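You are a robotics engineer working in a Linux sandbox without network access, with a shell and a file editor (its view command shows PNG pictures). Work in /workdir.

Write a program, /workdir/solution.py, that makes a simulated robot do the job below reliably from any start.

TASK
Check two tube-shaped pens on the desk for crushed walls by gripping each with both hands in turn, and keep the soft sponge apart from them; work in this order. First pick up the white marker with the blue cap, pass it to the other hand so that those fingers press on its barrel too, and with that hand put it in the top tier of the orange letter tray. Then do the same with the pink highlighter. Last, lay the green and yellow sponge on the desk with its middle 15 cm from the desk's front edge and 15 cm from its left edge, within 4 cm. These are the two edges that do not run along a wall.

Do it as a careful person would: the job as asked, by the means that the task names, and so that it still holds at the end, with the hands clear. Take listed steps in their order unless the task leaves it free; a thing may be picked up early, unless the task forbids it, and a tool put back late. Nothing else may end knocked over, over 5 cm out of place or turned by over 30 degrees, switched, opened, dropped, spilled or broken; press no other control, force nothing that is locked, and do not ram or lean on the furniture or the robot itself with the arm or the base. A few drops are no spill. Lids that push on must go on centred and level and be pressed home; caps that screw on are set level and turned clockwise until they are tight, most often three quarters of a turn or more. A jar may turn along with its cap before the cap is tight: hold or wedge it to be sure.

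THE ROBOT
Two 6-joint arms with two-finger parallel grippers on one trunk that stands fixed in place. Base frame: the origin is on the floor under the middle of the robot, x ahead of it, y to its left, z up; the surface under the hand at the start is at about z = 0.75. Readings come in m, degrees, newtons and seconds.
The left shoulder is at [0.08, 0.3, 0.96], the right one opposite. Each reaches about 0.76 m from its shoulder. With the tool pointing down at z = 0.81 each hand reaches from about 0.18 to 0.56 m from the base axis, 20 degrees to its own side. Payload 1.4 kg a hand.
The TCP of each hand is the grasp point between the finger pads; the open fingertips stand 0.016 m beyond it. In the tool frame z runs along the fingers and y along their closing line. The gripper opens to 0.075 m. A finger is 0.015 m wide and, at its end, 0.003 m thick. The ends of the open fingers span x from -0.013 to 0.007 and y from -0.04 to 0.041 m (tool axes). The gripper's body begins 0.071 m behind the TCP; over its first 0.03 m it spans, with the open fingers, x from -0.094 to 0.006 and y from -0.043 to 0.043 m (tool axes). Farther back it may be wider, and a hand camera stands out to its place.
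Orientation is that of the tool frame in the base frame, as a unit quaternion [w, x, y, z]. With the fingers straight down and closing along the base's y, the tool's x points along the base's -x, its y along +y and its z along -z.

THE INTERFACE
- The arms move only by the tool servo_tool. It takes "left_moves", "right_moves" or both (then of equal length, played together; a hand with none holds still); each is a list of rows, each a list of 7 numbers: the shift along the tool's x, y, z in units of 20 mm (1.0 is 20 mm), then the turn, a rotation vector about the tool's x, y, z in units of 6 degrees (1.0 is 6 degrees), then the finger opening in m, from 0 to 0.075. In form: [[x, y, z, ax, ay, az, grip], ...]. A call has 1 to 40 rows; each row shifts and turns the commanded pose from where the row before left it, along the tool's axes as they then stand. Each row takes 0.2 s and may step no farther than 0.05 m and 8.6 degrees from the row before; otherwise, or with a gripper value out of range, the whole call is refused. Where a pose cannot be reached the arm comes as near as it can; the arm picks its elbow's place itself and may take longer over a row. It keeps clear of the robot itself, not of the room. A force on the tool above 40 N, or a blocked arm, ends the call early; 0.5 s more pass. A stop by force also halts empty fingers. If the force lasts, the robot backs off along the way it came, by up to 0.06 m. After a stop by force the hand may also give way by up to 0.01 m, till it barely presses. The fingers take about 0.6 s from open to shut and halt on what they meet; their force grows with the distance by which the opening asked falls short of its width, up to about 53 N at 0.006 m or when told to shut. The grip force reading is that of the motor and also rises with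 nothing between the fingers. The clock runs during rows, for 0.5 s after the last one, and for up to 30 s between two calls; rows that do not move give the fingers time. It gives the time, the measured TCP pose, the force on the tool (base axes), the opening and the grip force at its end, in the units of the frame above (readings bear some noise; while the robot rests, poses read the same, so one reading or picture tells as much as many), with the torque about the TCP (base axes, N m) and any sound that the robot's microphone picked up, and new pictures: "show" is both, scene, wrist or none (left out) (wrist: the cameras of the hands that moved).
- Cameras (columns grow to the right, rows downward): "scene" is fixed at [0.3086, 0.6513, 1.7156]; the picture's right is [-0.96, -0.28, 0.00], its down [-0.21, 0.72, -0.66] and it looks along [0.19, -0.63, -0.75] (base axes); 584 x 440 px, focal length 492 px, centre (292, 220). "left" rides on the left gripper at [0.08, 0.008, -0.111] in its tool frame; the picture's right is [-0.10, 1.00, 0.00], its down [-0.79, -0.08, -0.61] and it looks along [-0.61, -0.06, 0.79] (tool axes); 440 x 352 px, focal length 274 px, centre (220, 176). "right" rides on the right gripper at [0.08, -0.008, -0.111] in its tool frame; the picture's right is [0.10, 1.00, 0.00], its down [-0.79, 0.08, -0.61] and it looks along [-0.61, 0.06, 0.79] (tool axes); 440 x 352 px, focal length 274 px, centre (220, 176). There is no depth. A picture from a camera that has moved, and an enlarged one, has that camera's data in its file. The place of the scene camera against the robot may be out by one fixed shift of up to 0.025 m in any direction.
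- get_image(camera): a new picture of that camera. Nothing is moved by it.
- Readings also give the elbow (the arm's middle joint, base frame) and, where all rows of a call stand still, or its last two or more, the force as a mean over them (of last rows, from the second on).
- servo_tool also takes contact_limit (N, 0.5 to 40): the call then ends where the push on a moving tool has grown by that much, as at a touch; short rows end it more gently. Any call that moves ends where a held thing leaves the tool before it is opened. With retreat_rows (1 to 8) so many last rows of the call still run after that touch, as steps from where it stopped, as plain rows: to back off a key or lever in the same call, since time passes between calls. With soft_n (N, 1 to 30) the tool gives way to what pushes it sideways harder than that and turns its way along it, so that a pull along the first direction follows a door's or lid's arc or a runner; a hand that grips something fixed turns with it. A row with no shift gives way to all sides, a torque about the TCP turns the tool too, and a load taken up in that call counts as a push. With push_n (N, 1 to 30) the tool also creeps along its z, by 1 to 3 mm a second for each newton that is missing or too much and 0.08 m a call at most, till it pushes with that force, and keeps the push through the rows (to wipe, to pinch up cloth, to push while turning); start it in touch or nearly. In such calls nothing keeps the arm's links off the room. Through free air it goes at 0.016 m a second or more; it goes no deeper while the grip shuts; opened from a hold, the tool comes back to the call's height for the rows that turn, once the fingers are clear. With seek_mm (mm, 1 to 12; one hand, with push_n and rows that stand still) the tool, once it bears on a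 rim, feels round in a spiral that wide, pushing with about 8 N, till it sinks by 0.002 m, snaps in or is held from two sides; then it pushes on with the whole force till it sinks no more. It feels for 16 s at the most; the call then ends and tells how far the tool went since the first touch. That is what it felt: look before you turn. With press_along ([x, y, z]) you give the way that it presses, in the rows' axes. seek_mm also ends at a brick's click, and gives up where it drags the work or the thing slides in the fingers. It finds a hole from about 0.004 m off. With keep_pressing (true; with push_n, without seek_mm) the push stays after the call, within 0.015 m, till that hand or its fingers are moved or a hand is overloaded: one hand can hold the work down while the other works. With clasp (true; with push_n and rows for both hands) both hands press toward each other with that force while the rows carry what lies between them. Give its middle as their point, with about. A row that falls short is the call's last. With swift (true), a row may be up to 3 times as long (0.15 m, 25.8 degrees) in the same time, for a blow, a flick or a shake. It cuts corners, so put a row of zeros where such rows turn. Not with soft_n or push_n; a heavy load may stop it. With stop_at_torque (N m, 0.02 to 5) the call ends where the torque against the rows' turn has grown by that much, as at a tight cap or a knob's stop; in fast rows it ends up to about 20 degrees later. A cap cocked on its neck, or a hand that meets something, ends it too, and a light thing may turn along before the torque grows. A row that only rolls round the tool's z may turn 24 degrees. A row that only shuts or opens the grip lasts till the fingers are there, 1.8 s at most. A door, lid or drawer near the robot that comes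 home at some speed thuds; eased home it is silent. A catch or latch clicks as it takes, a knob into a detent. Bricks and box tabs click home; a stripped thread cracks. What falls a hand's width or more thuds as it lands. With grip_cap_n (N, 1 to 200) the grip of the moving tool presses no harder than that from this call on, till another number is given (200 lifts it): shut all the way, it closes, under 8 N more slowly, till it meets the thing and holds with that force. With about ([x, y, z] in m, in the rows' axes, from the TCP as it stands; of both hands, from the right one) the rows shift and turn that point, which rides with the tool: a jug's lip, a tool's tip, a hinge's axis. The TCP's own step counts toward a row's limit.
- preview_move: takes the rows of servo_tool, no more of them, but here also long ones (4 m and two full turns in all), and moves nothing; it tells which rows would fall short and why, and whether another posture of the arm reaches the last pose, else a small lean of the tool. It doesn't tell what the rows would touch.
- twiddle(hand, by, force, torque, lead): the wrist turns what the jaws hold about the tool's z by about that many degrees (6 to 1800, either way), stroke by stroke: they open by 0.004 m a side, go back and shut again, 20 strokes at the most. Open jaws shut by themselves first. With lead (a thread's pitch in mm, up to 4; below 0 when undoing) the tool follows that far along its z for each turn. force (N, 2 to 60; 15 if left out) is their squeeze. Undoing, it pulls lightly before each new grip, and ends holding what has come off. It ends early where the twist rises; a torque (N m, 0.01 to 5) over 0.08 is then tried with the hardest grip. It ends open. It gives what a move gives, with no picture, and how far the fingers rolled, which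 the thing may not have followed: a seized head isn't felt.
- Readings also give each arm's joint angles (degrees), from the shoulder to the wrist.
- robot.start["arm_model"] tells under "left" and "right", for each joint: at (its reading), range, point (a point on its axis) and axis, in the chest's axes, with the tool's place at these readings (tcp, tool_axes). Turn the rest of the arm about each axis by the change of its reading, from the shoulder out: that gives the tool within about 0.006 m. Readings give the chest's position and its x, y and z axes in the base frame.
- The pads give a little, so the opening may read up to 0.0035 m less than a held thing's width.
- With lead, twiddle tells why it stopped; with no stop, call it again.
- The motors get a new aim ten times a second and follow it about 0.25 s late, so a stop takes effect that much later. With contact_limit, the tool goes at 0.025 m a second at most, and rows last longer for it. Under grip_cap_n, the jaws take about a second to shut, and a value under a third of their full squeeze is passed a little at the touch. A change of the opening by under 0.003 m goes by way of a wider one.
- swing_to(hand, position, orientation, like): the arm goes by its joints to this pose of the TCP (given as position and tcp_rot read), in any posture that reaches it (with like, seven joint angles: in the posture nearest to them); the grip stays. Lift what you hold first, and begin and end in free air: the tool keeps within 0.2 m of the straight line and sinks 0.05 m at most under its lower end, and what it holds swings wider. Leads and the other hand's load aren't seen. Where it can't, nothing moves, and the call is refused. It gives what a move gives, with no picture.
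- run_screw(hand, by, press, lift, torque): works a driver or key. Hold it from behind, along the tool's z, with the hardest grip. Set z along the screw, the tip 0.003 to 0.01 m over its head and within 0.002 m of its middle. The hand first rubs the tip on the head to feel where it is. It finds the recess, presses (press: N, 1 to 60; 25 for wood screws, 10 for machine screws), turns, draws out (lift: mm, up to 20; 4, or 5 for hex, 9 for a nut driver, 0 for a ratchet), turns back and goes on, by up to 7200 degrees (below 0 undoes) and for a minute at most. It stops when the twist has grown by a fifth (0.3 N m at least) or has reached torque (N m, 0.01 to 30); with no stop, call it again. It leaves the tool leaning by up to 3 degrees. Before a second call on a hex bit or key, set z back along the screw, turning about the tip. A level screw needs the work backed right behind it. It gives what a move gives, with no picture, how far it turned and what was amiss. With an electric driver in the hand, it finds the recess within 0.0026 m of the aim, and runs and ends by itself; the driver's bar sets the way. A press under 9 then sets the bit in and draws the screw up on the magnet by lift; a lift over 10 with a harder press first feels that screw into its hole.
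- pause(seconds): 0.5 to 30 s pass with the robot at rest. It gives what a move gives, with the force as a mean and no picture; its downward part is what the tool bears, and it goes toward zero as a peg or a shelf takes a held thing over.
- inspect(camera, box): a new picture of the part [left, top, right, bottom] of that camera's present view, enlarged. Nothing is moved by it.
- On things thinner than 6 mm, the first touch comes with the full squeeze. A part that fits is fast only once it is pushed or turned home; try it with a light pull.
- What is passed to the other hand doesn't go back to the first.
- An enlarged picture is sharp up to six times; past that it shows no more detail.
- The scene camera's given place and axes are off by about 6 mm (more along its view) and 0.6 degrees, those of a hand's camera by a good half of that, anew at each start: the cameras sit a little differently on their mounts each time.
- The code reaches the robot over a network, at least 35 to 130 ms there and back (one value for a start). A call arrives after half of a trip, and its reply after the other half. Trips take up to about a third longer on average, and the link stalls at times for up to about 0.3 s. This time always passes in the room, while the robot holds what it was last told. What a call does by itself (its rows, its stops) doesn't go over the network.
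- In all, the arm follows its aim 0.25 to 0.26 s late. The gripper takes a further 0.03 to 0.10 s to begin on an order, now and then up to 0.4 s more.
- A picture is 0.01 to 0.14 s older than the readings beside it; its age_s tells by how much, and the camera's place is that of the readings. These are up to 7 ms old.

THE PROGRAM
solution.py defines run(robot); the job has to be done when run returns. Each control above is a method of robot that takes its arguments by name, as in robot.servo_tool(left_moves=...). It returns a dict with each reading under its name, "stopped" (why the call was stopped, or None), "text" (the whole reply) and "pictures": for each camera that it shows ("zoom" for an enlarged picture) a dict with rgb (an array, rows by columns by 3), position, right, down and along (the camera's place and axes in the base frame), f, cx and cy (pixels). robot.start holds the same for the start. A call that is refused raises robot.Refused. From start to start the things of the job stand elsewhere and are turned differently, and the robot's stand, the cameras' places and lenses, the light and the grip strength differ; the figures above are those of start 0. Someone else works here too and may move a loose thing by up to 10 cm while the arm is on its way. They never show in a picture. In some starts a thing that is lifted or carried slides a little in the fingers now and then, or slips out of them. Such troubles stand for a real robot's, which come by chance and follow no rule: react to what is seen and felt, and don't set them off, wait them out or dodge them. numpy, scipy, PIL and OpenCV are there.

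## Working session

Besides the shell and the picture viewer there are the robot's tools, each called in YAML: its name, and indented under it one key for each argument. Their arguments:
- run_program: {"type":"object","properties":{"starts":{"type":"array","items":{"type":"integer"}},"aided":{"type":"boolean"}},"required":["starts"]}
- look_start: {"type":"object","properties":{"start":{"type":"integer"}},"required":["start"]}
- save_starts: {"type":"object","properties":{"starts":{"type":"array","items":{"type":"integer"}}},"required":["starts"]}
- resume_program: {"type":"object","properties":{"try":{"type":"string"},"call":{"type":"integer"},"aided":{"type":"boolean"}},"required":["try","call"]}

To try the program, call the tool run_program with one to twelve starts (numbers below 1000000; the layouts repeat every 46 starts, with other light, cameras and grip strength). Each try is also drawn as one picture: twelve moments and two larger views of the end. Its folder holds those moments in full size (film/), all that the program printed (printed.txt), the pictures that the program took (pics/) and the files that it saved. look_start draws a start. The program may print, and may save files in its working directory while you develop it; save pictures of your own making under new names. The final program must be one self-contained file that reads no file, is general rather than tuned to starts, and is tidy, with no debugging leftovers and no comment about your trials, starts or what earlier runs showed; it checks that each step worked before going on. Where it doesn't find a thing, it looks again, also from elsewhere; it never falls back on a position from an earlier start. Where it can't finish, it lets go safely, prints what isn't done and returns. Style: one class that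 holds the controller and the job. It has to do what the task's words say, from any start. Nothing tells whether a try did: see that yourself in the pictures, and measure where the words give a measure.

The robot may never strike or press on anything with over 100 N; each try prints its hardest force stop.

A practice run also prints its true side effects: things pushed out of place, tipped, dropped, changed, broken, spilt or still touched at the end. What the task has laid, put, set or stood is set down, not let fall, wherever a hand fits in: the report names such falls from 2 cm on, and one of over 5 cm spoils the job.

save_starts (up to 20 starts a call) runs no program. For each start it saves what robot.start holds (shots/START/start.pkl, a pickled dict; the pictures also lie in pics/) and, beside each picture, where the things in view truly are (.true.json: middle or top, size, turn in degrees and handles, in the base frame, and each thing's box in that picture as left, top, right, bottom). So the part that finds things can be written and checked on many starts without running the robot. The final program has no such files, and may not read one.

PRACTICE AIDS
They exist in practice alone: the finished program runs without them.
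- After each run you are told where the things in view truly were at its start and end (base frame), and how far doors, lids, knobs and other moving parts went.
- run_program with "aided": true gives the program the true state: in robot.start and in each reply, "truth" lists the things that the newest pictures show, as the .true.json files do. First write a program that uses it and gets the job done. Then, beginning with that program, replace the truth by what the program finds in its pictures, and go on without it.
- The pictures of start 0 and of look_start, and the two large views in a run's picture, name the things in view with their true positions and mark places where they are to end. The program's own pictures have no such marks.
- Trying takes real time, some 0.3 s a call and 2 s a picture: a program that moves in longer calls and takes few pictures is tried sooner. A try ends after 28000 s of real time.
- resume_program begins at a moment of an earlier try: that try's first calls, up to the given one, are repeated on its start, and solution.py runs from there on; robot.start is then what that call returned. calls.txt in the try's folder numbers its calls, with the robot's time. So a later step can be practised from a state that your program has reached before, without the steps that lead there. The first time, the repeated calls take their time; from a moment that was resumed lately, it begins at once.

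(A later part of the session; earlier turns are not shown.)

```bash
cd /workdir && sed -n 1,480p src/d_job.py
```

```text
# ------------------------------------------------------------------ the job

ROUNDS = 10
SURE = 0.5
SPONGE_TOLERANCE = 0.022
PEN_OPENING, TAKE_OPENING, RELEASE_OPENING, SPONGE_SQUEEZE = 0.04, 0.05, 0.034, 0.053
SPONGE_GOAL = shift(SPONGE_FROM_EDGES, SPONGE_FROM_EDGES, THINGS["sponge"].rest)
# Points at the desk's height, and what the pictures have shown there: nothing yet is 0.
GROUND = np.moveaxis(np.mgrid[0.1:0.8:0.01, -0.7:0.7:0.01, DESK_Z:1][..., 0], 0, -1)
WOOD, CLUTTER = 1, 2
TAKE = grasp(66, 0.015)
# The taking hand on its way to a pen's tail: looking from above, behind the tail, on it.
TAKE_STAGES = np.array([shift(-0.045, 0, 0.06) @ grasp(46, 0.015), shift(-0.05) @ TAKE, TAKE])


class PenCheck:
    """The controller and the job.

    A step looks at how things stand, returns True if its work is done, and else does what is
    next. What goes wrong raises RuntimeError. So a step is repeated till it has checked itself.
    """

    def __init__(self, robot):
        self.robot = robot
        self.reading = robot.start
        self.aim = {hand: self.pose(hand) for hand in SIDE}
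        self.opening = dict.fromkeys(SIDE, OPEN)
        pictures = robot.start["pictures"]
        self.cast = {hand: colour_cast(pictures[hand]["rgb"][-28:, 150:300]) for hand in SIDE}
        self.cast["scene"] = colour_cast(pictures["scene"]["rgb"])
        self.mount = {hand: inv(self.pose(hand)) @ camera_pose(pictures[hand]) for hand in SIDE}
        self.unchecked = set(SIDE)
        self.ground = np.zeros(GROUND.shape[:2])
        for hand in SIDE:
            self.check_mount(hand, pictures[hand])
            self.chart(make_view(pictures[hand], self.pose(hand) @ self.mount[hand],
                                 self.cast[hand]))
        self.scene = make_view(pictures["scene"], camera_pose(pictures["scene"]),
                               self.cast["scene"])
        self.where = {"desk": shift(z=DESK_Z)}
        self.giver, self.taker = "right", "left"
        self.load = None
        self.passed = set()
        self.troubles = self.misses = 0

    def run(self):
        steps = [("finding the tray", self.survey)]
        steps += [(f"passing the {pen} into the top tier", self.check_pen, pen) for pen in PENS]
        steps += [("finding the desk's edges", self.measure_desk),
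                  ("laying the sponge at its place", self.lay_sponge)]
        while steps and self.persist(*steps[0]):
            steps.pop(0)
        self.persist("letting go", self.let_go)
        print("Not done: " + "; ".join(step[0] for step in steps) if steps else "All done.")

    def persist(self, title, step, *arguments):
        """Repeat a step till it finds its work done, and tell whether it came to that."""
        self.troubles = 0
        for _ in range(ROUNDS):
            try:
                self.regroup()
                if step(*arguments):
                    return True
            except (RuntimeError, self.robot.Refused) as trouble:
                print(f"Trouble in {title}: {trouble}")
                self.troubles += 1
                if self.load:
                    self.load.troubles += 1
        return False

    def regroup(self):
        """See whether the load is still held, and take the free hands out of the way."""
        if self.load and not self.holds(self.load.hand):
            self.load = None
        for hand in self.free_hands():
            if self.reading[hand + "_gripper_force"] > 1.5:
                self.grip(hand, min(self.width(hand) + 0.02, OPEN))
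            self.stand_aside(hand)

    # Steps

    def survey(self):
        self.find("tray")
        if self.where["tray"][1, 3] < 0:
            self.giver, self.taker = "left", "right"
        view = self.view("scene")
        self.chart(view)
        self.place_desk([view])
        for name in (*PENS, "sponge"):
            self.note(name, search(view, name, self.where["tray"]))
        return True

    def check_pen(self, pen):
        giver, taker = self.giver, self.taker
        choices = ([(taker, "put"), (taker, "move")] if pen in self.passed
                   else [(giver, "give"), (giver, "move"), (taker, "move")])
        if self.load is None:
            self.find(pen)
            if pen in self.passed and self.where[pen][2, 3] > self.where["tray"][2, 3]:
                return True
            self.fetch(pen, choices)
        if self.load.use == "move" or self.load.troubles > 1:
            self.lay_within_reach(*choices[0])
            return False
        if self.load.use == "give":
            self.hand_over(pen)
        self.put_in_tray(pen)
        return False

    def measure_desk(self):
        desk = self.where["desk"]
        views = [self.view("scene")]
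        for point in carry(desk, np.array([[0.22, 0.01, 0.085], [0.01, 0.22, 0.085]])):
            hand = self.hover(point)
            if hand:
                views.append(self.view(hand))
        self.place_desk(views)
        return near(desk @ SPONGE_GOAL, self.where["desk"] @ SPONGE_GOAL, 0.04, 8)

    def lay_sponge(self):
        goal = self.where["desk"] @ SPONGE_GOAL
        hands = sorted(SIDE, key=lambda hand: norm(origin(goal) - arm_base(hand)))
        if self.load is None:
            self.find("sponge")
            if near(self.where["sponge"], goal, SPONGE_TOLERANCE):
                return True
            self.fetch("sponge", [(hand, "move") for hand in hands])
        hand = self.load.hand
        if self.load.troubles > 1:
            self.lay_within_reach(hands[0], "move")
        else:
            self.set_down("desk", SPONGE_GOAL @ turn("z", np.arange(0, 360, 10)), 0.0)
        return self.spot("sponge", hand) and near(self.where["sponge"], goal, SPONGE_TOLERANCE)

    def let_go(self):
        if self.load is None:
            return True
        self.lay_within_reach(self.load.hand, "move")
        return False

    # Handling

    def fetch(self, name, choices):
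        """Pick a thing up by the first pair of a hand and a use that has a grip on it.

        After every two misses in a row, the next pair gets the first turn.
        """
        first = self.misses // 2 % len(choices)
        self.misses += 1
        for hand, use in choices[first:] + choices[:first]:
            if self.rate_grips(name, hand, use).max() > -np.inf:
                self.pick(name, hand, use)
                self.misses = 0
                return
        raise RuntimeError(f"the {name} is out of reach")

    def pick(self, name, hand, use):
        """Come down on a thing in stages, looking at each; grip it and lift it."""
        opened, shut, _ = grasps(name, use)
        heights, backs = [0.042, 0.015 + 1.6 * THINGS[name].rest, -0.004], [-0.035, 0, 0]
        level = self.where[name][2, 3]
        chosen, stage = None, -1
        for _ in range(12):
            chosen = self.choose(self.rate_grips(name, hand, use), chosen, f"grip the {name}")
            goals = shift(z=heights) @ self.where[name] @ opened[chosen] @ shift(z=backs)
            on_course = near(self.pose(hand), goals[stage], (0.04, 0.026, 0.018)[stage], 15)
            stage = stage + 1 if on_course else 0
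            if stage == len(heights):
                break
            if stage == 0:
                self.rise(hand, goals[0][2, 3] - 0.025)
                self.opening[hand] = OPEN
                self.travel(hand, goals[0])
            else:
                self.opening[hand] = PEN_OPENING if name in PENS else OPEN
                self.settle(hand, goals[stage], step=0.012 if stage == 1 else 0.004)
            view = self.view(hand)
            found = fit(view, name, self.where[name], (0.02, 0.02, 0.003, 0, 2, 15))
            if merit(found) < 0.7 or stage == 0:
                found = max(found, search(view, name, self.where["tray"]), key=merit)
            if not self.note(name, found):
                raise RuntimeError(f"the {name} isn't under the hand")
        else:
            raise RuntimeError(f"the hand didn't get down on the {name}")
        del self.where[name]
        self.take(name, hand, use, shut[chosen])
        self.check_load()
        self.scene.pose = self.offset(level) @ self.scene.pose
        self.rise(hand, self.pose(hand)[2, 3] + 0.05)
        self.check_load()

    def take(self, name, hand, use, grip):
        """Shut a hand on a thing, which makes it the load."""
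        self.grip(hand, 0.0 if name in PENS else SPONGE_SQUEEZE)
        if not self.holds(hand) or self.width(hand) > 2 * THINGS[name].half[1] + 0.003:
            raise RuntimeError(f"the {hand} hand missed the {name}")
        self.load = SimpleNamespace(name=name, hand=hand, use=use, pose=inv(grip), troubles=0)

    def hand_over(self, pen):
        giver, taker = self.giver, self.taker
        for _ in range(3):
            planned = self.load.pose
            give, hold = self.plan_handover(pen)
            self.travel(giver, give)
            self.check_load()
            if near(planned, self.load.pose, 0.005, 8):
                break
        seen = self.pose(giver) @ self.load.pose
        self.opening[taker] = OPEN
        self.travel(taker, seen @ hold @ TAKE_STAGES[0])
        for stage, doubt in zip(TAKE_STAGES[[1, 2, 2]], (0.015, 0.007, 0.004)):
            found = track(self.view(taker), pen, seen, doubt * np.array([0.5, 1, 1, 0, 400, 400]))
            if merit(found) > SURE:
                seen = found.pose
            self.opening[taker] = TAKE_OPENING
            self.settle(taker, seen @ hold @ stage, tries=2)
        self.take(pen, taker, "put", shift(hold[0, 3]) @ TAKE)
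        self.passed.add(pen)
        self.grip(giver, PEN_OPENING)
        self.line(giver, self.aim[giver] @ shift(z=-0.06))
        self.stand_aside(giver)
        self.check_load()

    def put_in_tray(self, pen):
        """Lay a pen well behind the top tier's front edge, each pen in a lane of its own."""
        u, v, yaw, roll = grid(np.arange(-0.13, -0.04, 0.01), np.arange(-0.06, 0.061, 0.015),
                               np.arange(-90, 31, 10), np.arange(-30, 31, 15))
        grip = origin(inv(self.load.pose))[0]
        outward = 0 if self.load.pose[2, 0] > 0 else 180
        places = shift(u, v) @ turn("z", yaw + outward) @ turn("x", roll) @ shift(-grip)
        front = carry(places, filling(pen)[:, :3])[..., 0].min(1) + TIER_HALF[0]
        lane = 0.03 * SIDE[self.taker] * (1 if pen == PENS[1] else -1)
        costs = (2e-4 * np.abs(roll) + 1e-4 * np.abs(yaw) + 0.3 * np.abs(v - lane)
                 - 0.5 * np.minimum(front, 0.05))
        self.check_tray(shift())
        self.set_down("tray", places, costs)

    def lay_within_reach(self, hand, use):
        """Set the load down on bare desk, where a hand can pick it up afresh for a use."""
        name = self.load.name
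        x, y, yaw = grid(*[np.arange(0.07, 0.5, 0.04)] * 2, np.arange(0, 360, 20))
        places = shift(x, y, THINGS[name].rest) @ turn("z", yaw)
        poses = self.where["desk"] @ places
        grips, _, costs = grasps(name, use)
        room = joint_room(hand, poses[:, None] @ grips[np.argsort(costs)[:20]]).max(1)
        bare = KDTree(GROUND[self.ground != WOOD]).query(origin(poses))[0]
        pitch = np.degrees(np.arcsin(self.load.pose[2, 0]))
        self.set_down("desk", places @ turn("y", pitch - np.clip(pitch, -42, 42)),
                      -np.minimum(bare, 0.09) - 0.003 * np.minimum(room, 18))

    def set_down(self, support, places, costs):
        """Lay the load at the best of some places, given in the frame of the desk or the tray."""
        hand, name = self.load.hand, self.load.name
        width = RELEASE_OPENING if name in PENS else OPEN
        lift, back = (0.07, 0.05) if support == "tray" else (0.05, 0.0)
        chosen = None
        for _ in range(4):
            tools = self.where[support] @ places @ inv(self.load.pose)
            tools = shift(z=self.where[support][2, 3] - self.lowest(hand, tools, width)) @ tools
            porches = shift(z=lift) @ tools @ shift(z=-back)
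            arrived = chosen is not None
            scores = np.where(joint_room(hand, porches) > 0, self.rate(hand, tools, width), -np.inf)
            chosen = self.choose(scores - costs, chosen, f"set the {name} down")
            if arrived and near(self.pose(hand), porches[chosen], 0.025, 10):
                break
            self.travel(hand, porches[chosen])
            self.check_load()
            if support == "tray":
                self.check_tray(self.offset())
        self.settle(hand, shift(z=0.03) @ tools[chosen], step=0.008)
        self.touch_down(hand, tools[chosen])
        self.where[name] = levelled(self.pose(hand) @ self.load.pose)
        self.load = None
        self.grip(hand, width)
        self.rise(hand, self.pose(hand)[2, 3] + 0.02)
        self.settle(hand, porches[chosen])

    # Seeing

    def check_mount(self, hand, picture):
        if hand in self.unchecked and self.width(hand) > OPEN - 0.0005:
            mount = true_mount(make_view(picture, self.mount[hand], self.cast[hand]))
            if mount is not None:
                self.mount[hand] = mount
                self.unchecked.remove(hand)

    def view(self, camera, name=None, pose=None):
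        """A new view; given a thing and its pose, the scene's is enlarged round it."""
        if name is None:
            picture = self.robot.get_image(camera=camera)["pictures"][camera]
        else:
            pixels = project(self.scene, carry(pose, outline_points(name)))
            box = np.r_[np.clip(pixels.min(0) - 40, 0, self.scene.size - 40),
                        np.clip(pixels.max(0) + 40, 40, self.scene.size)].astype(int).tolist()
            picture = self.robot.inspect(camera=camera, box=box)["pictures"]["zoom"]
        if camera in SIDE:
            self.check_mount(camera, picture)
            return make_view(picture, self.pose(camera) @ self.mount[camera], self.cast[camera])
        view = make_view(picture, self.scene.pose, self.cast[camera])
        for hand in SIDE:
            centres, radii = arm_spheres(hand, self.pose(hand), self.width(hand))
            hide(view, centres[radii > 0.03], radii[radii > 0.03] + 0.02)
        return view

    def chart(self, view):
        """Keep what a view shows of where the desk is bare."""
        wood = view.colours["wood"] - view.colours["orange"]
        seen = np.where(sample(view, (1 - wood) * view.clear, GROUND) > 0.7, CLUTTER,
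                        WOOD * (sample(view, wood, GROUND) > 0.5))
        eye = origin(view.pose)
        steep = eye[2] - DESK_Z > 0.45 * norm(GROUND - eye, axis=2)
        self.ground = np.maximum(self.ground, seen * steep)

    def note(self, name, found):
        """Take a match as a thing's place if it is good enough, and tell whether it was."""
        if merit(found) > SURE:
            self.where[name] = levelled(found.pose)
        return merit(found) > SURE

    def spot(self, name, camera):
        """Seek a thing in a camera's picture, and tell whether it is there."""
        tray = None if name == "tray" else self.where["tray"]
        found = search(self.view(camera), name, tray)
        guess = found.pose if merit(found) > SURE / 2 else self.where.get(name)
        if camera == "scene" and name != "tray" and guess is not None:
            found = max(found, search(self.view(camera, name, guess), name, tray), key=merit)
        return self.note(name, found)

    def lookouts(self):
        """Cameras to look with: the scene's, with the arms in various places, then the hands'."""
        yield "scene"
        for swing in (100, 5):
            for hand in self.free_hands():
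                self.travel(hand, parked(hand, swing))
            yield "scene"
        x, y = grid([0.08, 0.26, 0.44], [0.08, 0.26, 0.44])
        for point in carry(self.where["desk"], np.c_[x, y, np.full(x.shape, 0.2)]):
            hand = self.hover(point)
            if hand:
                yield hand

    def find(self, name):
        if not any(self.spot(name, camera) for camera in self.lookouts()):
            raise RuntimeError(f"the {name} wasn't found")

    def check_tray(self, offset):
        """See where the tray stands now, with what lies in it, for an arm off by that offset."""
        tray = self.where["tray"]
        found = fit(self.view("scene"), "tray", tray, (0.1, 0.1, 0, 0, 0, 15), (0.03, 0.015, 0.005))
        for name, pose in self.where.items():
            if merit(found) > SURE and pose[2, 3] >= tray[2, 3]:
                self.where[name] = offset @ found.pose @ inv(tray) @ pose

    def place_desk(self, views):
        """Find the desk's free corner; the tray's open side tells which edge is the front."""
        angles = heading(self.where["tray"]) - np.arange(55, 126)
        self.where["desk"] = search_desk(views, (0.35, -0.1), angles)

    def check_load(self):
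        """Make sure that the load is still held, and see how it lies in the fingers now.

        A pen that is held for the tray shows only its end, which tells nothing of how it lies.
        """
        load = self.load
        if not self.holds(load.hand):
            raise RuntimeError(f"the {load.name} has left the hand")
        if load.use != "put":
            tool = self.pose(load.hand)
            found = fit(self.view(load.hand), load.name, tool @ load.pose,
                        (0.01, 0.001, 0.001, 0, 4, 1))
            if merit(found) > SURE:
                load.pose = inv(tool) @ found.pose

    def offset(self, level=None):
        """The level shift from where the scene camera shows the load to where the arm reads it.

        level is the load's height, where that is known better than the arm reads it.
        """
        name = self.load.name
        held = levelled(self.pose(self.load.hand) @ self.load.pose)
        held[2, 3] = level or held[2, 3]
        found = track(self.view("scene", name, held), name, held, (0.016, 0.016, 0, 0, 0, 4))
        if found.score < 0.6 or found.shown < 0.4:
            return shift()
        offset = origin(held)[:2] - origin(found.pose)[:2]
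        if level is None:
            sight = origin(held) - origin(self.scene.pose)
            # Along the line of sight, a misread height accounts for a share of the shift.
            offset -= sight[:2] * (sight[:2] @ offset) / (sight @ (sight * [1, 1, 0.5]))
        return shift(*offset)

    # Planning

    def plan_handover(self, pen):
        """Where the first hand offers the pen, and the second hand's hold in the pen's frame."""
        giver, taker = self.giver, self.taker
        x, y, z, yaw, roll, apart = grid(
            [0.36, 0.42], [-0.2, -0.12, 0.0, 0.1], [0.81, 0.84, 0.88], np.arange(-180, 180, 15),
            np.arange(-75, 76, 15), [-100, -80, 80, 100])
        pens = shift(x, y, z) @ turn("z", yaw) @ turn("x", roll)
        holds = shift(THINGS[pen].holds[0]) @ turn("x", apart)
        gives = pens @ inv(self.load.pose)
        takes = (pens @ holds)[:, None] @ TAKE_STAGES
        room = np.minimum.reduce([joint_room(giver, gives), joint_room(taker, takes).min(1),
                                  joint_room(giver, gives @ shift(z=-0.06))])
        bonus = 4e-4 * np.minimum(room, 25) + 0.1 * np.minimum(self.inland(pens), 0.12) - 0.1 * z
        scores = np.full(len(pens), -np.inf)
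        for i in sorted(np.flatnonzero(room > 10), key=lambda i: -bonus[i]):
            if bonus[i] + 0.022 > scores.max():
                gap = min(
                    self.clearance(giver, gives[i:i + 1], PEN_OPENING)[0] - 0.01,
                    self.clearance(taker, takes[i], TAKE_OPENING, pen, parked(giver, 70)).min()
                    - 0.015,
                    self.clearance(taker, takes[i], TAKE_OPENING, pen, gives[i]).min())
                if gap > 0.005:
                    scores[i] = bonus[i] + min(gap, 0.022)
        best = self.choose(scores, None, f"pass the {pen}")
        return gives[best], holds[best]

    def choose(self, scores, earlier, purpose):
        """The index of the best score, or the earlier choice if that is nearly as good.

        After troubles the scores are jumbled a little, so that the same isn't tried again.
        """
        if scores.max() == -np.inf:
            raise RuntimeError(f"no way to {purpose}")
        jumble = np.random.default_rng(self.troubles).random(len(scores))
        scores = scores + 0.003 * self.troubles * jumble
        if earlier is not None and scores[earlier] > scores.max() - 0.006:
            return earlier
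        return scores.argmax()

    def inland(self, poses):
        """How far each pose is from the nearer of the desk's free edges."""
        return origin(inv(self.where["desk"]) @ poses)[..., :2].min(-1)

    def lowest(self, hand, poses, width):
        """The height of the lowest point of fingertips and load, for each tool pose."""
        rows = filling(self.load.name)
        tips = hand_spheres(hand, width)
        rows = np.r_[np.c_[carry(self.load.pose, rows[:, :3]), rows[:, 3]], tips[tips[:, 2] > 0]]
        return (carry(poses, rows[:, :3])[..., 2] - rows[:, 3]).min(-1)

    def spheres(self, hand, poses, width, skip):
        """Centres and radii for an arm and its load, and which of them are fingers or load."""
        centres, radii = arm_spheres(hand, poses, width)
        low = radii < 0.007
        if self.load and self.load.hand == hand and self.load.name != skip:
            rows = filling(self.load.name)
            centres = np.concatenate([centres, carry(poses @ self.load.pose, rows[:, :3])], -2)
            radii, low = np.r_[radii, rows[:, 3]], np.r_[low, [True] * len(rows)]
        return centres, radii, low

    def clearance(self, hand, poses, width, skip=None, other=None, give=0.0):
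        """How near an arm and its load come to anything, for each tool pose.

        skip names a thing to leave out. other is the other hand's pose, if not its present one.
        Fingers and load count as farther from the desk and the tray's floors by give.
        """
        centres, radii, low = self.spheres(hand, poses, width, skip)
        obstacles = [box for name, pose in self.where.items() if name != skip
                     for box in boxes(name, pose)]
        outer = norm(centres - arm_base(hand), axis=-1) > 0.1
        gaps = [(box_distance(carry(inv(pose), centres), half) - radii + give * bears * low)
                .min(-1, where=outer, initial=1) for pose, half, bears in obstacles + TRUNK]
        partner = "left" if hand == "right" else "right"
        others, sizes, _ = self.spheres(partner, self.pose(partner) if other is None else other,
                                        max(self.width(partner), RELEASE_OPENING), skip)
        gaps.append([((cdist(own, others) - sizes).min(1) - radii).min() for own in centres])
        return np.min(gaps, 0)

    def rate(self, hand, poses, width, skip=None):
        """How good tool poses are to come down to, by clearance and by the room in the joints."""
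        room = np.minimum(joint_room(hand, poses), joint_room(hand, shift(z=0.03) @ poses))
        gap = np.zeros(len(poses))
        gap[room > 3] = self.clearance(hand, poses[room > 3], width, skip, give=0.04)
        return np.where(gap > 0.002, np.minimum(gap, 0.03) + 4e-4 * np.minimum(room, 20), -np.inf)
```

```bash
cd /workdir && sed -n '481,$p' src/d_job.py; cat dev/build.sh; cat dev/sum.py
```

```text
    def rate_grips(self, name, hand, use):
        grips, _, costs = grasps(name, use)
        width = PEN_OPENING if name in PENS else OPEN
        return self.rate(hand, self.where[name] @ grips, width, name) - costs

    def route(self, hand, goal):
        """Tool poses that lead to a goal, by a short way that keeps well clear of everything."""
        width = max(self.opening[hand], self.width(hand))
        ends = np.array([self.pose(hand), goal])
        at_ends = self.clearance(hand, ends, width)
        nodes = np.concatenate([retreats(hand, pose) for pose in ends])
        joints = joints_for(hand, nodes)
        last = len(retreats(hand, ends[0]))

        @cache
        def leg(start, end):
            count = int(norm(joints[end] - joints[start]) / 4) + 2
            poses = pose_for(hand, np.linspace(joints[start], joints[end], count)[1:])
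            wanted = (at_ends + 0.2 * cdist(origin(poses), origin(ends))).min(1, initial=0.05)
            return poses, (wanted - self.clearance(hand, poses, width)).max(initial=0.005)

        def toll(way):
            carried = self.load is not None and self.load.hand == hand
            return (0.02 * norm(np.diff(origin(nodes[way]), axis=0), axis=1).sum()
                    + 0.1 * carried * max(0.06 - self.inland(nodes[way]).min(), 0))

        least, best = np.inf, None
        for way in sorted(([0, a, b, last] for a in range(last) for b in range(last, len(nodes))),
                          key=toll):
            legs = [way[:2], way[2:], way[1:3]]
            if all(toll(way) + leg(*pair)[1] < least for pair in legs):
                least, best = toll(way) + max(leg(*pair)[1] for pair in legs), way
        path = np.concatenate([leg(*pair)[0] for pair in zip(best, best[1:])])
        if self.clearance(hand, path, width).min() < at_ends.min(initial=0.025) - 0.012:
            raise RuntimeError("no free way for the arm")
        return path

    # Moving

    def pose(self, hand):
        return read_pose(self.reading, hand)

    def width(self, hand):
        return self.reading[hand + "_width"]

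    def holds(self, hand):
        return self.width(hand) > 0.008 and self.reading[hand + "_gripper_force"] > 1.5

    def free_hands(self):
        return [hand for hand in (self.taker, self.giver)
                if self.load is None or self.load.hand != hand]

    def play(self, hand, poses):
        """Lead a hand through the poses, one row for each."""
        for first in range(0, len(poses), 40):
            part = [self.aim[hand], *poses[first:first + 40]]
            rows = [[*(to_vector(inv(a) @ b) / ROW_UNITS).tolist(), self.opening[hand]]
                    for a, b in zip(part, part[1:])]
            self.reading = reply = self.robot.servo_tool(**{hand + "_moves": rows})
            self.aim[hand] = part[-1]
            short = [float(gap) for gap in re.findall(r"short by ([\d.]+) m", reply["text"])]
            if reply["stopped"] or short:
                self.stay()
            if reply["stopped"] or any(short):
                raise RuntimeError(reply["stopped"] or f"the {hand} arm fell short")

    def stay(self):
        """Aim both hands at where they are: after a move is cut short, their aim isn't known."""
        for hand in SIDE:
            self.aim[hand] = self.pose(hand)
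            with suppress(self.robot.Refused):
                self.reading = self.robot.swing_to(hand=hand,
                                                   position=self.reading[hand + "_position"],
                                                   orientation=self.reading[hand + "_tcp_rot"])

    def grip(self, hand, opening):
        self.opening[hand] = opening
        self.play(hand, [self.aim[hand]] * 3)

    def line(self, hand, goal, step=0.012):
        self.play(hand, between([self.aim[hand], goal], step))

    def settle(self, hand, goal, step=0.012, tries=1):
        """Go straight to a pose, leading each joint by as much as friction holds it back."""
        wanted = joints_for(hand, goal)
        for attempt in range(tries):
            if near(self.pose(hand), goal, 0.002, 1.5):
                break
            now = joints_for(hand, self.pose(hand))
            lag, way = joints_for(hand, self.aim[hand]) - now, wanted - now
            kept = (np.abs(way) < 0.12) | ((lag * way > 0) & (attempt > 0))
            lead = np.where(kept, np.clip(lag / JOINT_LAG, -1.8, 1.8), np.sign(way))
            self.line(hand, pose_for(hand, wanted + lead * JOINT_LAG), step)

    def touch_down(self, hand, goal):
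        """Go down to a pose, and on till the hand lags by more than friction accounts for."""
        slack = 0.033 * norm(origin(goal)[:2] - arm_base(hand)[:2])
        self.settle(hand, shift(z=0.3 * slack) @ goal, step=0.004)
        for _ in range(7):
            if self.pose(hand)[2, 3] - self.aim[hand][2, 3] > slack:
                return
            self.line(hand, shift(z=-0.003 - 0.3 * slack) @ self.aim[hand], step=0.004)
        raise RuntimeError("the hand met nothing to rest on")

    def rise(self, hand, z):
        if z > self.pose(hand)[2, 3]:
            self.settle(hand, shift(z=z - self.pose(hand)[2, 3]) @ self.pose(hand))

    def travel(self, hand, goal):
        self.play(hand, between([self.aim[hand], *self.route(hand, goal)], 0.04))

    def hover(self, point):
        """Bring a free hand to a point to look down from there; tell which, or None."""
        yaw, pitch = grid(np.arange(-180, 180, 15), [0, 15, 30, 45])
        poses = shift(*point) @ turn("z", yaw) @ shift(-0.001 * pitch) @ grasp(pitch, 0.01)
        scores = {hand: self.rate(hand, poses, OPEN) - 4e-4 * pitch
                  for hand in self.free_hands()[::-1]}
        hand = max(scores, key=lambda hand: scores[hand].max())
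        if scores[hand].max() == -np.inf:
            return None
        self.travel(hand, poses[scores[hand].argmax()])
        return hand

    def stand_aside(self, hand):
        """Park an arm where it hides least of the desk from the scene camera."""
        x, y = grid(np.arange(0.2, 0.75, 0.05), np.arange(-0.5, 0.3, 0.05))
        sights = np.linspace(np.c_[x, y, np.full(x.shape, DESK_Z)], origin(self.scene.pose), 30)

        def hidden(swing):
            centres, radii = arm_spheres(hand, parked(hand, swing), OPEN)
            gaps = cdist(sights.reshape(-1, 3), centres[radii > 0.01]).min(1).reshape(30, -1)
            return (gaps.min(0) < 0.06).sum() + 0.05 * abs(swing - 70)

        goal = parked(hand, min((10, 40, 70, 100), key=hidden))
        if not near(self.pose(hand), goal, 0.03, 10):
            if "tray" not in self.where:
                self.line(hand, parked(hand, 0), step=0.03)
            self.travel(hand, goal)


def run(robot):
    PenCheck(robot).run()
#!/bin/bash
cd /workdir
cat src/a_head.py src/b_robot.py src/c_vision.py src/d_job.py > solution.py
[ "$1" = final ] || cat dev/tail.py $2 >> solution.py
python -c "import ast;ast.parse(open('solution.py').read())"
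"""sum.py RUNPREFIX : one line per (aided) run from its log"""
import sys,glob,pickle,json,os,re
exec(open('/workdir/src/a_head.py').read())
DF='/workdir/dev/desks.json'; DESK=json.load(open(DF)) if os.path.exists(DF) else {}
def P(t): return shift(*t.get('centre',t.get('top')))@turn('z',t.get('yaw',0))
for d in sorted(glob.glob('/workdir/runs/'+sys.argv[1]+'*'),key=lambda d:(d.split('_')[0],int(d.split('start')[1]))):
    if not os.path.exists(d+'/log.pkl'): continue
    s=int(d.split('start')[1]); L=pickle.load(open(d+'/log.pkl','rb')); T={};T0={}
    for l in L:
        for t in l[2].get('truth') or []: T[t['name']]=t; T0.setdefault(t['name'],t)
    if 'desk top' in T: DESK[str(s%46)]=[*T['desk top']['top'],T['desk top']['yaw']]
    line='%s L%d %ds'%(os.path.basename(d),s%46,[l[2]['clock'] for l in L if 'clock' in l[2]][-1])
    if T:
        Y=P(T['third letter tray'])@turn('z',90)
        for n in('marker pen','highlighter'): line+=' %s%s'%(n[0],(origin(inv(Y)@P(T[n]))*1e3).round().astype(int))
        line+=' tray%d'%(1e3*norm(origin(Y)-origin(P(T0['third letter tray']))))
        if str(s%46) in DESK and 'sponge' in T:
            k=DESK[str(s%46)]; D=shift(*k[:3])@turn('z',k[3]-.4)@shift(-1.207/2+.15,-.981/2+.15); line+=' sponge%s'%(origin(inv(D)@P(T['sponge']))*1e3).round().astype(int)
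    print(line,[(i,l[2]['stopped'][:60]) for i,l in enumerate(L) if l[2].get('stopped')] or '')
json.dump(DESK,open(DF,'w'))
```

```bash
cd /workdir && cat src/c_vision.py; cat dev/tail.py; ls runs | tail -20; df -h /workdir | tail -1
```

```text
# ------------------------------------------------------------------ vision

NOTHING = SimpleNamespace(pose=None, score=0.0, shown=0.0)


def camera_pose(picture):
    pose = shift(*picture["position"])
    axes = np.c_[picture["right"], picture["down"], picture["along"]]
    pose[:3, :3] = Rotation.from_matrix(axes).as_matrix()
    return pose


def chroma(rgb):
    """Red and blue against green, as logarithms, and the brightness."""
    smooth = cv2.GaussianBlur(rgb.astype(np.float32), (0, 0), 0.8)
    log = np.log(smooth + 5)
    return log[..., 0] - log[..., 1], log[..., 2] - log[..., 1], smooth.max(-1)


def colour_cast(rgb):
    """The chroma of what is grey in a picture."""
    red, blue, bright = chroma(rgb)
    cast = np.zeros(2)
    for spread in (0.2, 0.1):
        grey = (np.hypot(red - cast[0], blue - cast[1]) < spread) & (bright > 20)
        cast = np.array([np.median(red[grey]), np.median(blue[grey])])
    return cast


def make_view(picture, pose, cast):
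    """A picture as maps of how much each pixel shows each colour, with its camera."""
    red, blue, bright = chroma(picture["rgb"])
    red, blue = red - np.float32(cast[0]), blue - np.float32(cast[1])
    grey = ramp(np.hypot(red, blue), 0.28, 0.14)
    lit = ramp(bright / np.percentile(bright, 80), 0.4, 0.6)
    warm = ramp(red, -0.05, 0.03)
    colours = {
        "blue": ramp(0.87 * blue - 0.5 * red, 0.2, 0.34) * ramp(red, 0.04, -0.04)
        * ramp(blue, 0.05, 0.15),
        "pink": ramp(red + 0.5 * blue, 0.17, 0.31) * ramp(blue, -0.25, -0.15)
        * ramp(blue - red, 0.1, 0.0),
        "green": ramp(-red, 0.08, 0.24) * ramp(-blue, 0.04, 0.14),
        "orange": np.maximum(ramp(-blue, 0.52, 0.66) * warm,
                             ramp(red, 0.22, 0.28) * ramp(-blue, 0.2, 0.3)),
        "wood": ramp(-blue, 0.14, 0.26) * warm,
        "white": grey * lit,
    }
    # Where blue blurs into a warm ground it turns grey, which takes a pixel off its outline.
    cross = cv2.getStructuringElement(cv2.MORPH_CROSS, (3, 3))
    colours["blue"] = cv2.dilate(colours["blue"], cross)
    vivid = np.maximum.reduce([colours[thing.key] for thing in THINGS.values()]
                              + [ramp(-blue, 0.3, 0.38)])
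    return SimpleNamespace(
        pose=pose, f=picture["f"], centre=np.array([picture["cx"], picture["cy"]]),
        size=np.array(bright.shape[::-1]), colours=colours, grey=grey, bright=bright,
        clear=np.maximum(lit, vivid))


def project(view, points):
    local = carry(inv(view.pose), np.atleast_2d(points))
    return local[..., :2] / np.maximum(local[..., 2:], 0.01) * view.f + view.centre


def sample(view, image, points):
    """The values of one of a view's maps at a table of points; 0 outside the picture."""
    pixels = project(view, points).astype(np.float32)
    return cv2.remap(image.astype(np.float32), pixels, None, cv2.INTER_LINEAR)


def on_level(view, pixels, z):
    """Where the rays through the pixels meet the level plane at height z."""
    pixels = np.atleast_2d(pixels)
    rays = np.c_[(pixels - view.centre) / view.f, np.ones(len(pixels))] @ view.pose[:3, :3].T
    eye = origin(view.pose)
    return eye + rays * (z - eye[2]) / np.minimum(rays[:, 2:], -1e-3)


def outline_points(name):
    return np.vstack([points for points, _ in THINGS[name].parts])


def crop(view, name, pose, margin, most=200):
    """The part of a view round a thing, at most so many pixels wide; None if out of sight."""
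    pixels = project(view, carry(pose, outline_points(name)))
    pad = margin * view.f / norm(origin(pose) - origin(view.pose)) + 3
    low = np.clip(pixels.min(0) - pad, 0, view.size).astype(int)
    high = np.clip(pixels.max(0) + pad, 0, view.size).astype(int)
    step = max(1, int(np.ceil((high - low).max() / most)))
    size = (high - low) // step
    if size.min() < 4:
        return None
    high = low + size * step

    def cut(image):
        part = image[low[1]:high[1], low[0]:high[0]].astype(np.float32)
        return cv2.resize(part, tuple(size), interpolation=cv2.INTER_AREA)

    return SimpleNamespace(
        pose=view.pose, f=view.f / step, centre=(view.centre - low) / step, size=size,
        key=cut(view.colours[THINGS[name].key]), white=cut(view.colours["white"]),
        clear=cut(view.clear))


def render(view, name, pose, fine=3):
    """How a thing would cover a view: its key-coloured and its white parts."""
    thing = THINGS[name]
    eye = origin(inv(pose) @ view.pose)
    image = np.zeros((view.size[1] * fine, view.size[0] * fine, 2), np.uint8)
    for points, colour in sorted(
            thing.parts, key=lambda p: -norm(eye - np.clip(eye, p[0].min(0), p[0].max(0)))):
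        pixels = np.clip(project(view, carry(pose, points)) * fine - 0.5, -30000, 30000)
        hull = cv2.convexHull(np.round(pixels * 16).astype(np.int32))
        ink = (255 * (colour == thing.key), 255 * (colour == "white"))
        cv2.fillConvexPoly(image, hull, ink, shift=4)
    image = cv2.resize(image, tuple(view.size), interpolation=cv2.INTER_AREA)
    return cv2.split(image.astype(np.float32) / 255)


def match(part, name, pose):
    """How well a pose explains a cropped view (0 to 1), and how much of the thing shows."""
    key, white = render(part, name, pose)
    agree = (np.minimum(key, part.key) * part.clear).sum()
    score = agree / ((np.maximum(key, part.key) * part.clear).sum() + 1)
    pale = (white * part.white * part.clear).sum()
    whiteness = (pale + 1) / ((white * part.clear).sum() + 1)
    share = ramp(white.sum() / (key.sum() + 1), -0.2, 1.5)
    points = outline_points(name)
    pixels = project(part, carry(pose, np.linspace(points.min(0), points.max(0), 16)))
    framed = ((pixels > -3) & (pixels < part.size + 3)).all(1).mean()
    shown = framed * (agree + 0.5 * pale) / (key.sum() + 0.5 * white.sum() + 1)
    return SimpleNamespace(pose=pose, score=score * (1 - share * (1 - whiteness)), shown=shown)


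def fit(view, name, pose, doubt, blurs=(0.008, 0.003, 0.001)):
    """Move a pose till the thing's model lies on its picture.

    doubt tells how far the pose may be off, along and about the thing's own axes.
    """
    doubt = np.array(doubt, float)
    free = np.flatnonzero(doubt)
    offset = np.zeros(6)
    reach = norm(outline_points(name), axis=1).max()
    for blur in blurs:
        part = crop(view, name, pose @ from_vector(offset), 3 * blur + 0.003,
                    220 if blur == blurs[-1] else 110)
        if part is None:
            return NOTHING
        pixel = norm(origin(pose) - origin(view.pose)) / part.f
        sigma = max(blur / pixel, 0.8)
        weight = np.sqrt(25 * sigma / np.sqrt(part.key.sum() + 25))
        probes = max(0.7, 0.3 * sigma) * pixel * np.repeat([1, np.degrees(1.5 / reach)], 3)

        def residual(vector):
            key, white = render(part, name, pose @ from_vector(vector))
            wrong = np.dstack([key - part.key, 0.4 * white * (1 - part.white)])
            wrong = cv2.GaussianBlur(wrong * part.clear[..., None], (0, 0), sigma)
            return np.r_[weight * wrong.ravel(), vector[free] / doubt[free]]

        now = residual(offset)
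        for _ in range(8):
            slopes = np.array([(residual(offset + probe) - residual(offset - probe)) / 2
                               for probe in np.diag(probes)[free]])
            steps = np.linalg.solve(slopes @ slopes.T, -slopes @ now)
            trials = [offset + gain * steps @ np.diag(probes)[free] for gain in (0.4, 1, 2)]
            results = [residual(trial) for trial in trials]
            best = int(np.argmin([norm(result) for result in results]))
            if norm(results[best]) >= norm(now):
                break
            offset, now = trials[best], results[best]
            if np.abs(steps).max() < 0.3:
                break
    return match(part, name, pose @ from_vector(offset))


def track(view, name, pose, doubt):
    """Like fit, but where the model may begin well beside the thing's picture."""
    offsets = np.random.default_rng(0).normal(size=(250, 6)) * doubt
    part = crop(view, name, pose, 2.5 * max(doubt[:3]), 150)
    if part is None:
        return NOTHING

    def worth(found):
        if found.pose is None:
            return 0.0
        strain = to_vector(inv(pose) @ found.pose) / np.maximum(doubt, 1e-3)
        return merit(found) / (1 + 0.015 * strain @ strain)

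    guesses = sorted((match(part, name, pose @ from_vector(o)) for o in offsets), key=worth)
    starts = [pose] + [guess.pose for guess in guesses[-2:]]
    return max((fit(view, name, start, doubt, (0.003, 0.001)) for start in starts), key=worth)


def search(view, name, tray=None):
    """The best match for a thing lying on the desk or, if its pose is given, in the tray."""
    thing = THINGS[name]
    mask = (view.colours[thing.key] > 0.5).astype(np.uint8)
    _, _, stats, middles = cv2.connectedComponentsWithStats(mask)
    anchors = [points.mean(0) for points, colour in thing.parts if colour == thing.key]
    reach = norm(outline_points(name), axis=1).max()
    blobs = []
    for area, pixel in zip(stats[1:, cv2.CC_STAT_AREA], middles[1:] + 0.5):
        if area >= 6:
            z = thing.rest + ground(view, pixel, thing.rest, tray)
            place = on_level(view, pixel, z)[0]
            size = np.sqrt(area) * norm(place - origin(view.pose)) / view.f
            if size > 0.1 * reach and place[0] > 0.05 and norm(place[:2]) < 1.2:
                blobs.append((size, pixel, z))
    guesses = []
    for _, pixel, z in sorted(blobs, key=lambda blob: -blob[0])[:5]:
        for anchor in np.unique([*anchors, np.mean(anchors, 0)], axis=0):
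            place = on_level(view, pixel, z + anchor[2])[0]
            poses = shift(*place) @ turn("z", np.arange(0, 360, 12)) @ shift(*-anchor)
            part = crop(view, name, shift(*place), 1.8 * reach, 120)
            if part is not None:
                guesses += [match(part, name, pose) for pose in poses]
    starts = []
    for guess in sorted(guesses, key=merit, reverse=True):
        if len(starts) < 6 and not any(near(guess.pose, s, 0.3 * reach, 30) for s in starts):
            starts.append(guess.pose)
    fits = [fit(view, name, start, (reach, reach, 0, 0, 0, 30), (0.07 * reach, 0.015 * reach))
            for start in starts]
    return max(fits, key=merit, default=NOTHING)


def ground(view, pixel, rest, tray):
    """The height of what a thing seen at a pixel lies on: a tier's floor or the desk."""
    for tier in range(0 if tray is None else 3):
        floor = tray @ shift(*-tier * TIER_STEP)
        place = carry(inv(floor), on_level(view, pixel, floor[2, 3] + rest))[0]
        if view.pose[2, 3] > floor[2, 3] + rest and (np.abs(place[:2]) < TIER_HALF).all():
            return floor[2, 3]
    return DESK_Z


def merit(found):
    return found.score * found.shown ** 0.3


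def search_desk(views, middle, angles):
    """The desk's free corner, with x along its front edge and y along its left edge.

    It is the right angle, open away from the robot, that takes in all the wood seen round
    a point on the desk and as little else as may be. Near views count for more than far ones.
    """
    cell, count = 0.005, 220
    x, y = (np.indices((count, count)) - count // 2) * cell
    points = np.dstack([middle[0] + x, middle[1] + y, np.full(x.shape, DESK_Z)])
    evidence = np.full((count, count), -0.01, np.float32)
    for view in views:
        covers = np.maximum.reduce([view.colours[thing.key] for thing in THINGS.values()])
        bare = view.clear * (1 - cv2.dilate(covers, np.ones((5, 5), np.uint8)))
        weights = norm(points - origin(view.pose), axis=2) ** -3 * (np.hypot(x, y) < 0.54)
        evidence += weights * sample(view, (1.3 * view.colours["wood"] - 0.3) * bare, points)
    corners = []
    for angle in angles:
        spin = cv2.getRotationMatrix2D((count // 2, count // 2), -angle, 1)
        sums = cv2.warpAffine(evidence, spin, (count, count))[::-1, ::-1].cumsum(0).cumsum(1)
        at = count - 1 - count // 2 - np.array(np.unravel_index(sums.argmax(), sums.shape))
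        corner = shift(middle[0], middle[1], DESK_Z) @ turn("z", angle) @ shift(*at * cell)
        corners.append((sums.max(), corner))
    return max(corners, key=lambda corner: corner[0])[1]


def true_mount(view):
    """A hand camera's pose on its tool, corrected by where it shows the open fingertips.

    The view's pose is the given mount. Returns None where the tips don't stand out.
    """
    tips = np.array([[0.0064, -0.039, 0.014], [0.0064, 0.039, 0.014]])
    half = int(0.075 * view.f)
    rows = []
    for left, top in project(view, tips).astype(int) - half:
        window = view.bright[top:top + 2 * half, left:left + 2 * half]
        dark = window < (np.percentile(window[-3:], 15) + np.median(window[:half])) / 2
        dark = cv2.morphologyEx(dark.astype(np.uint8), cv2.MORPH_OPEN, np.ones((3, 3), np.uint8))
        _, labels = cv2.connectedComponents(dark)
        ys, xs = np.nonzero(labels == np.bincount(labels[-1], minlength=2)[1:].argmax() + 1)
        if not len(ys) or ys.min() == 0:
            return None
        pixel = [left + xs[ys < ys.min() + 0.011 * view.f].mean() + 0.5, top + ys.min()]
        rows.append(np.c_[np.eye(2), (view.centre - pixel) / view.f])
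    misses = np.concatenate([row @ tip for row, tip in zip(rows, carry(inv(view.pose), tips))])
    offset = np.linalg.lstsq(np.vstack(rows), misses, rcond=None)[0]
    if norm(np.vstack(rows) @ offset - misses) > 0.0012 or norm(offset) > 0.016:
        return None
    return view.pose @ shift(*offset)


def hide(view, centres, radii):
    """Mark the grey pixels within these spheres as telling nothing of what lies behind."""
    mask = np.zeros(view.clear.shape, np.uint8)
    depths = carry(inv(view.pose), centres)[:, 2]
    for (x, y), depth, radius in zip(project(view, centres), depths, radii):
        if depth > radius:
            cv2.circle(mask, (int(x), int(y)), int(radius * view.f / depth), 1, -1)
    view.clear = view.clear * (1 - mask * view.grey)


# ======== development build only: log every call for offline replay
import pickle as _pickle
class _Proxy:
    def __init__(s, robot):
        s._r = robot; s.start = robot.start; s.Refused = robot.Refused; s.log = [("start", {}, s._strip(robot.start))]
    def _strip(s, r):
        return {**r, "pictures": {c: {k: v for k, v in p.items() if k != "rgb"} for c, p in r.get("pictures", {}).items()}}
    def __getattr__(s, n):
        def f(**k):
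            r = getattr(s._r, n)(**k); s.log.append((n, k, s._strip(r))); return r
        return f
_run = run
def run(robot):
    p = _Proxy(robot)
    try:
        _run(p)
    finally:
        _pickle.dump(p.log, open("log.pkl", "wb"))
010_start0
011_start0
011_start1
011_start3
012_start0
012_start24
012_start3
013_start0
013_start2
013_start20
013_start34
013_start6
013_start7
014_start6
015_start2
015_start34
015_start4
015_start5
015_start6
015_start9
/dev/vda        252G  2.1G   80G   3% /
```

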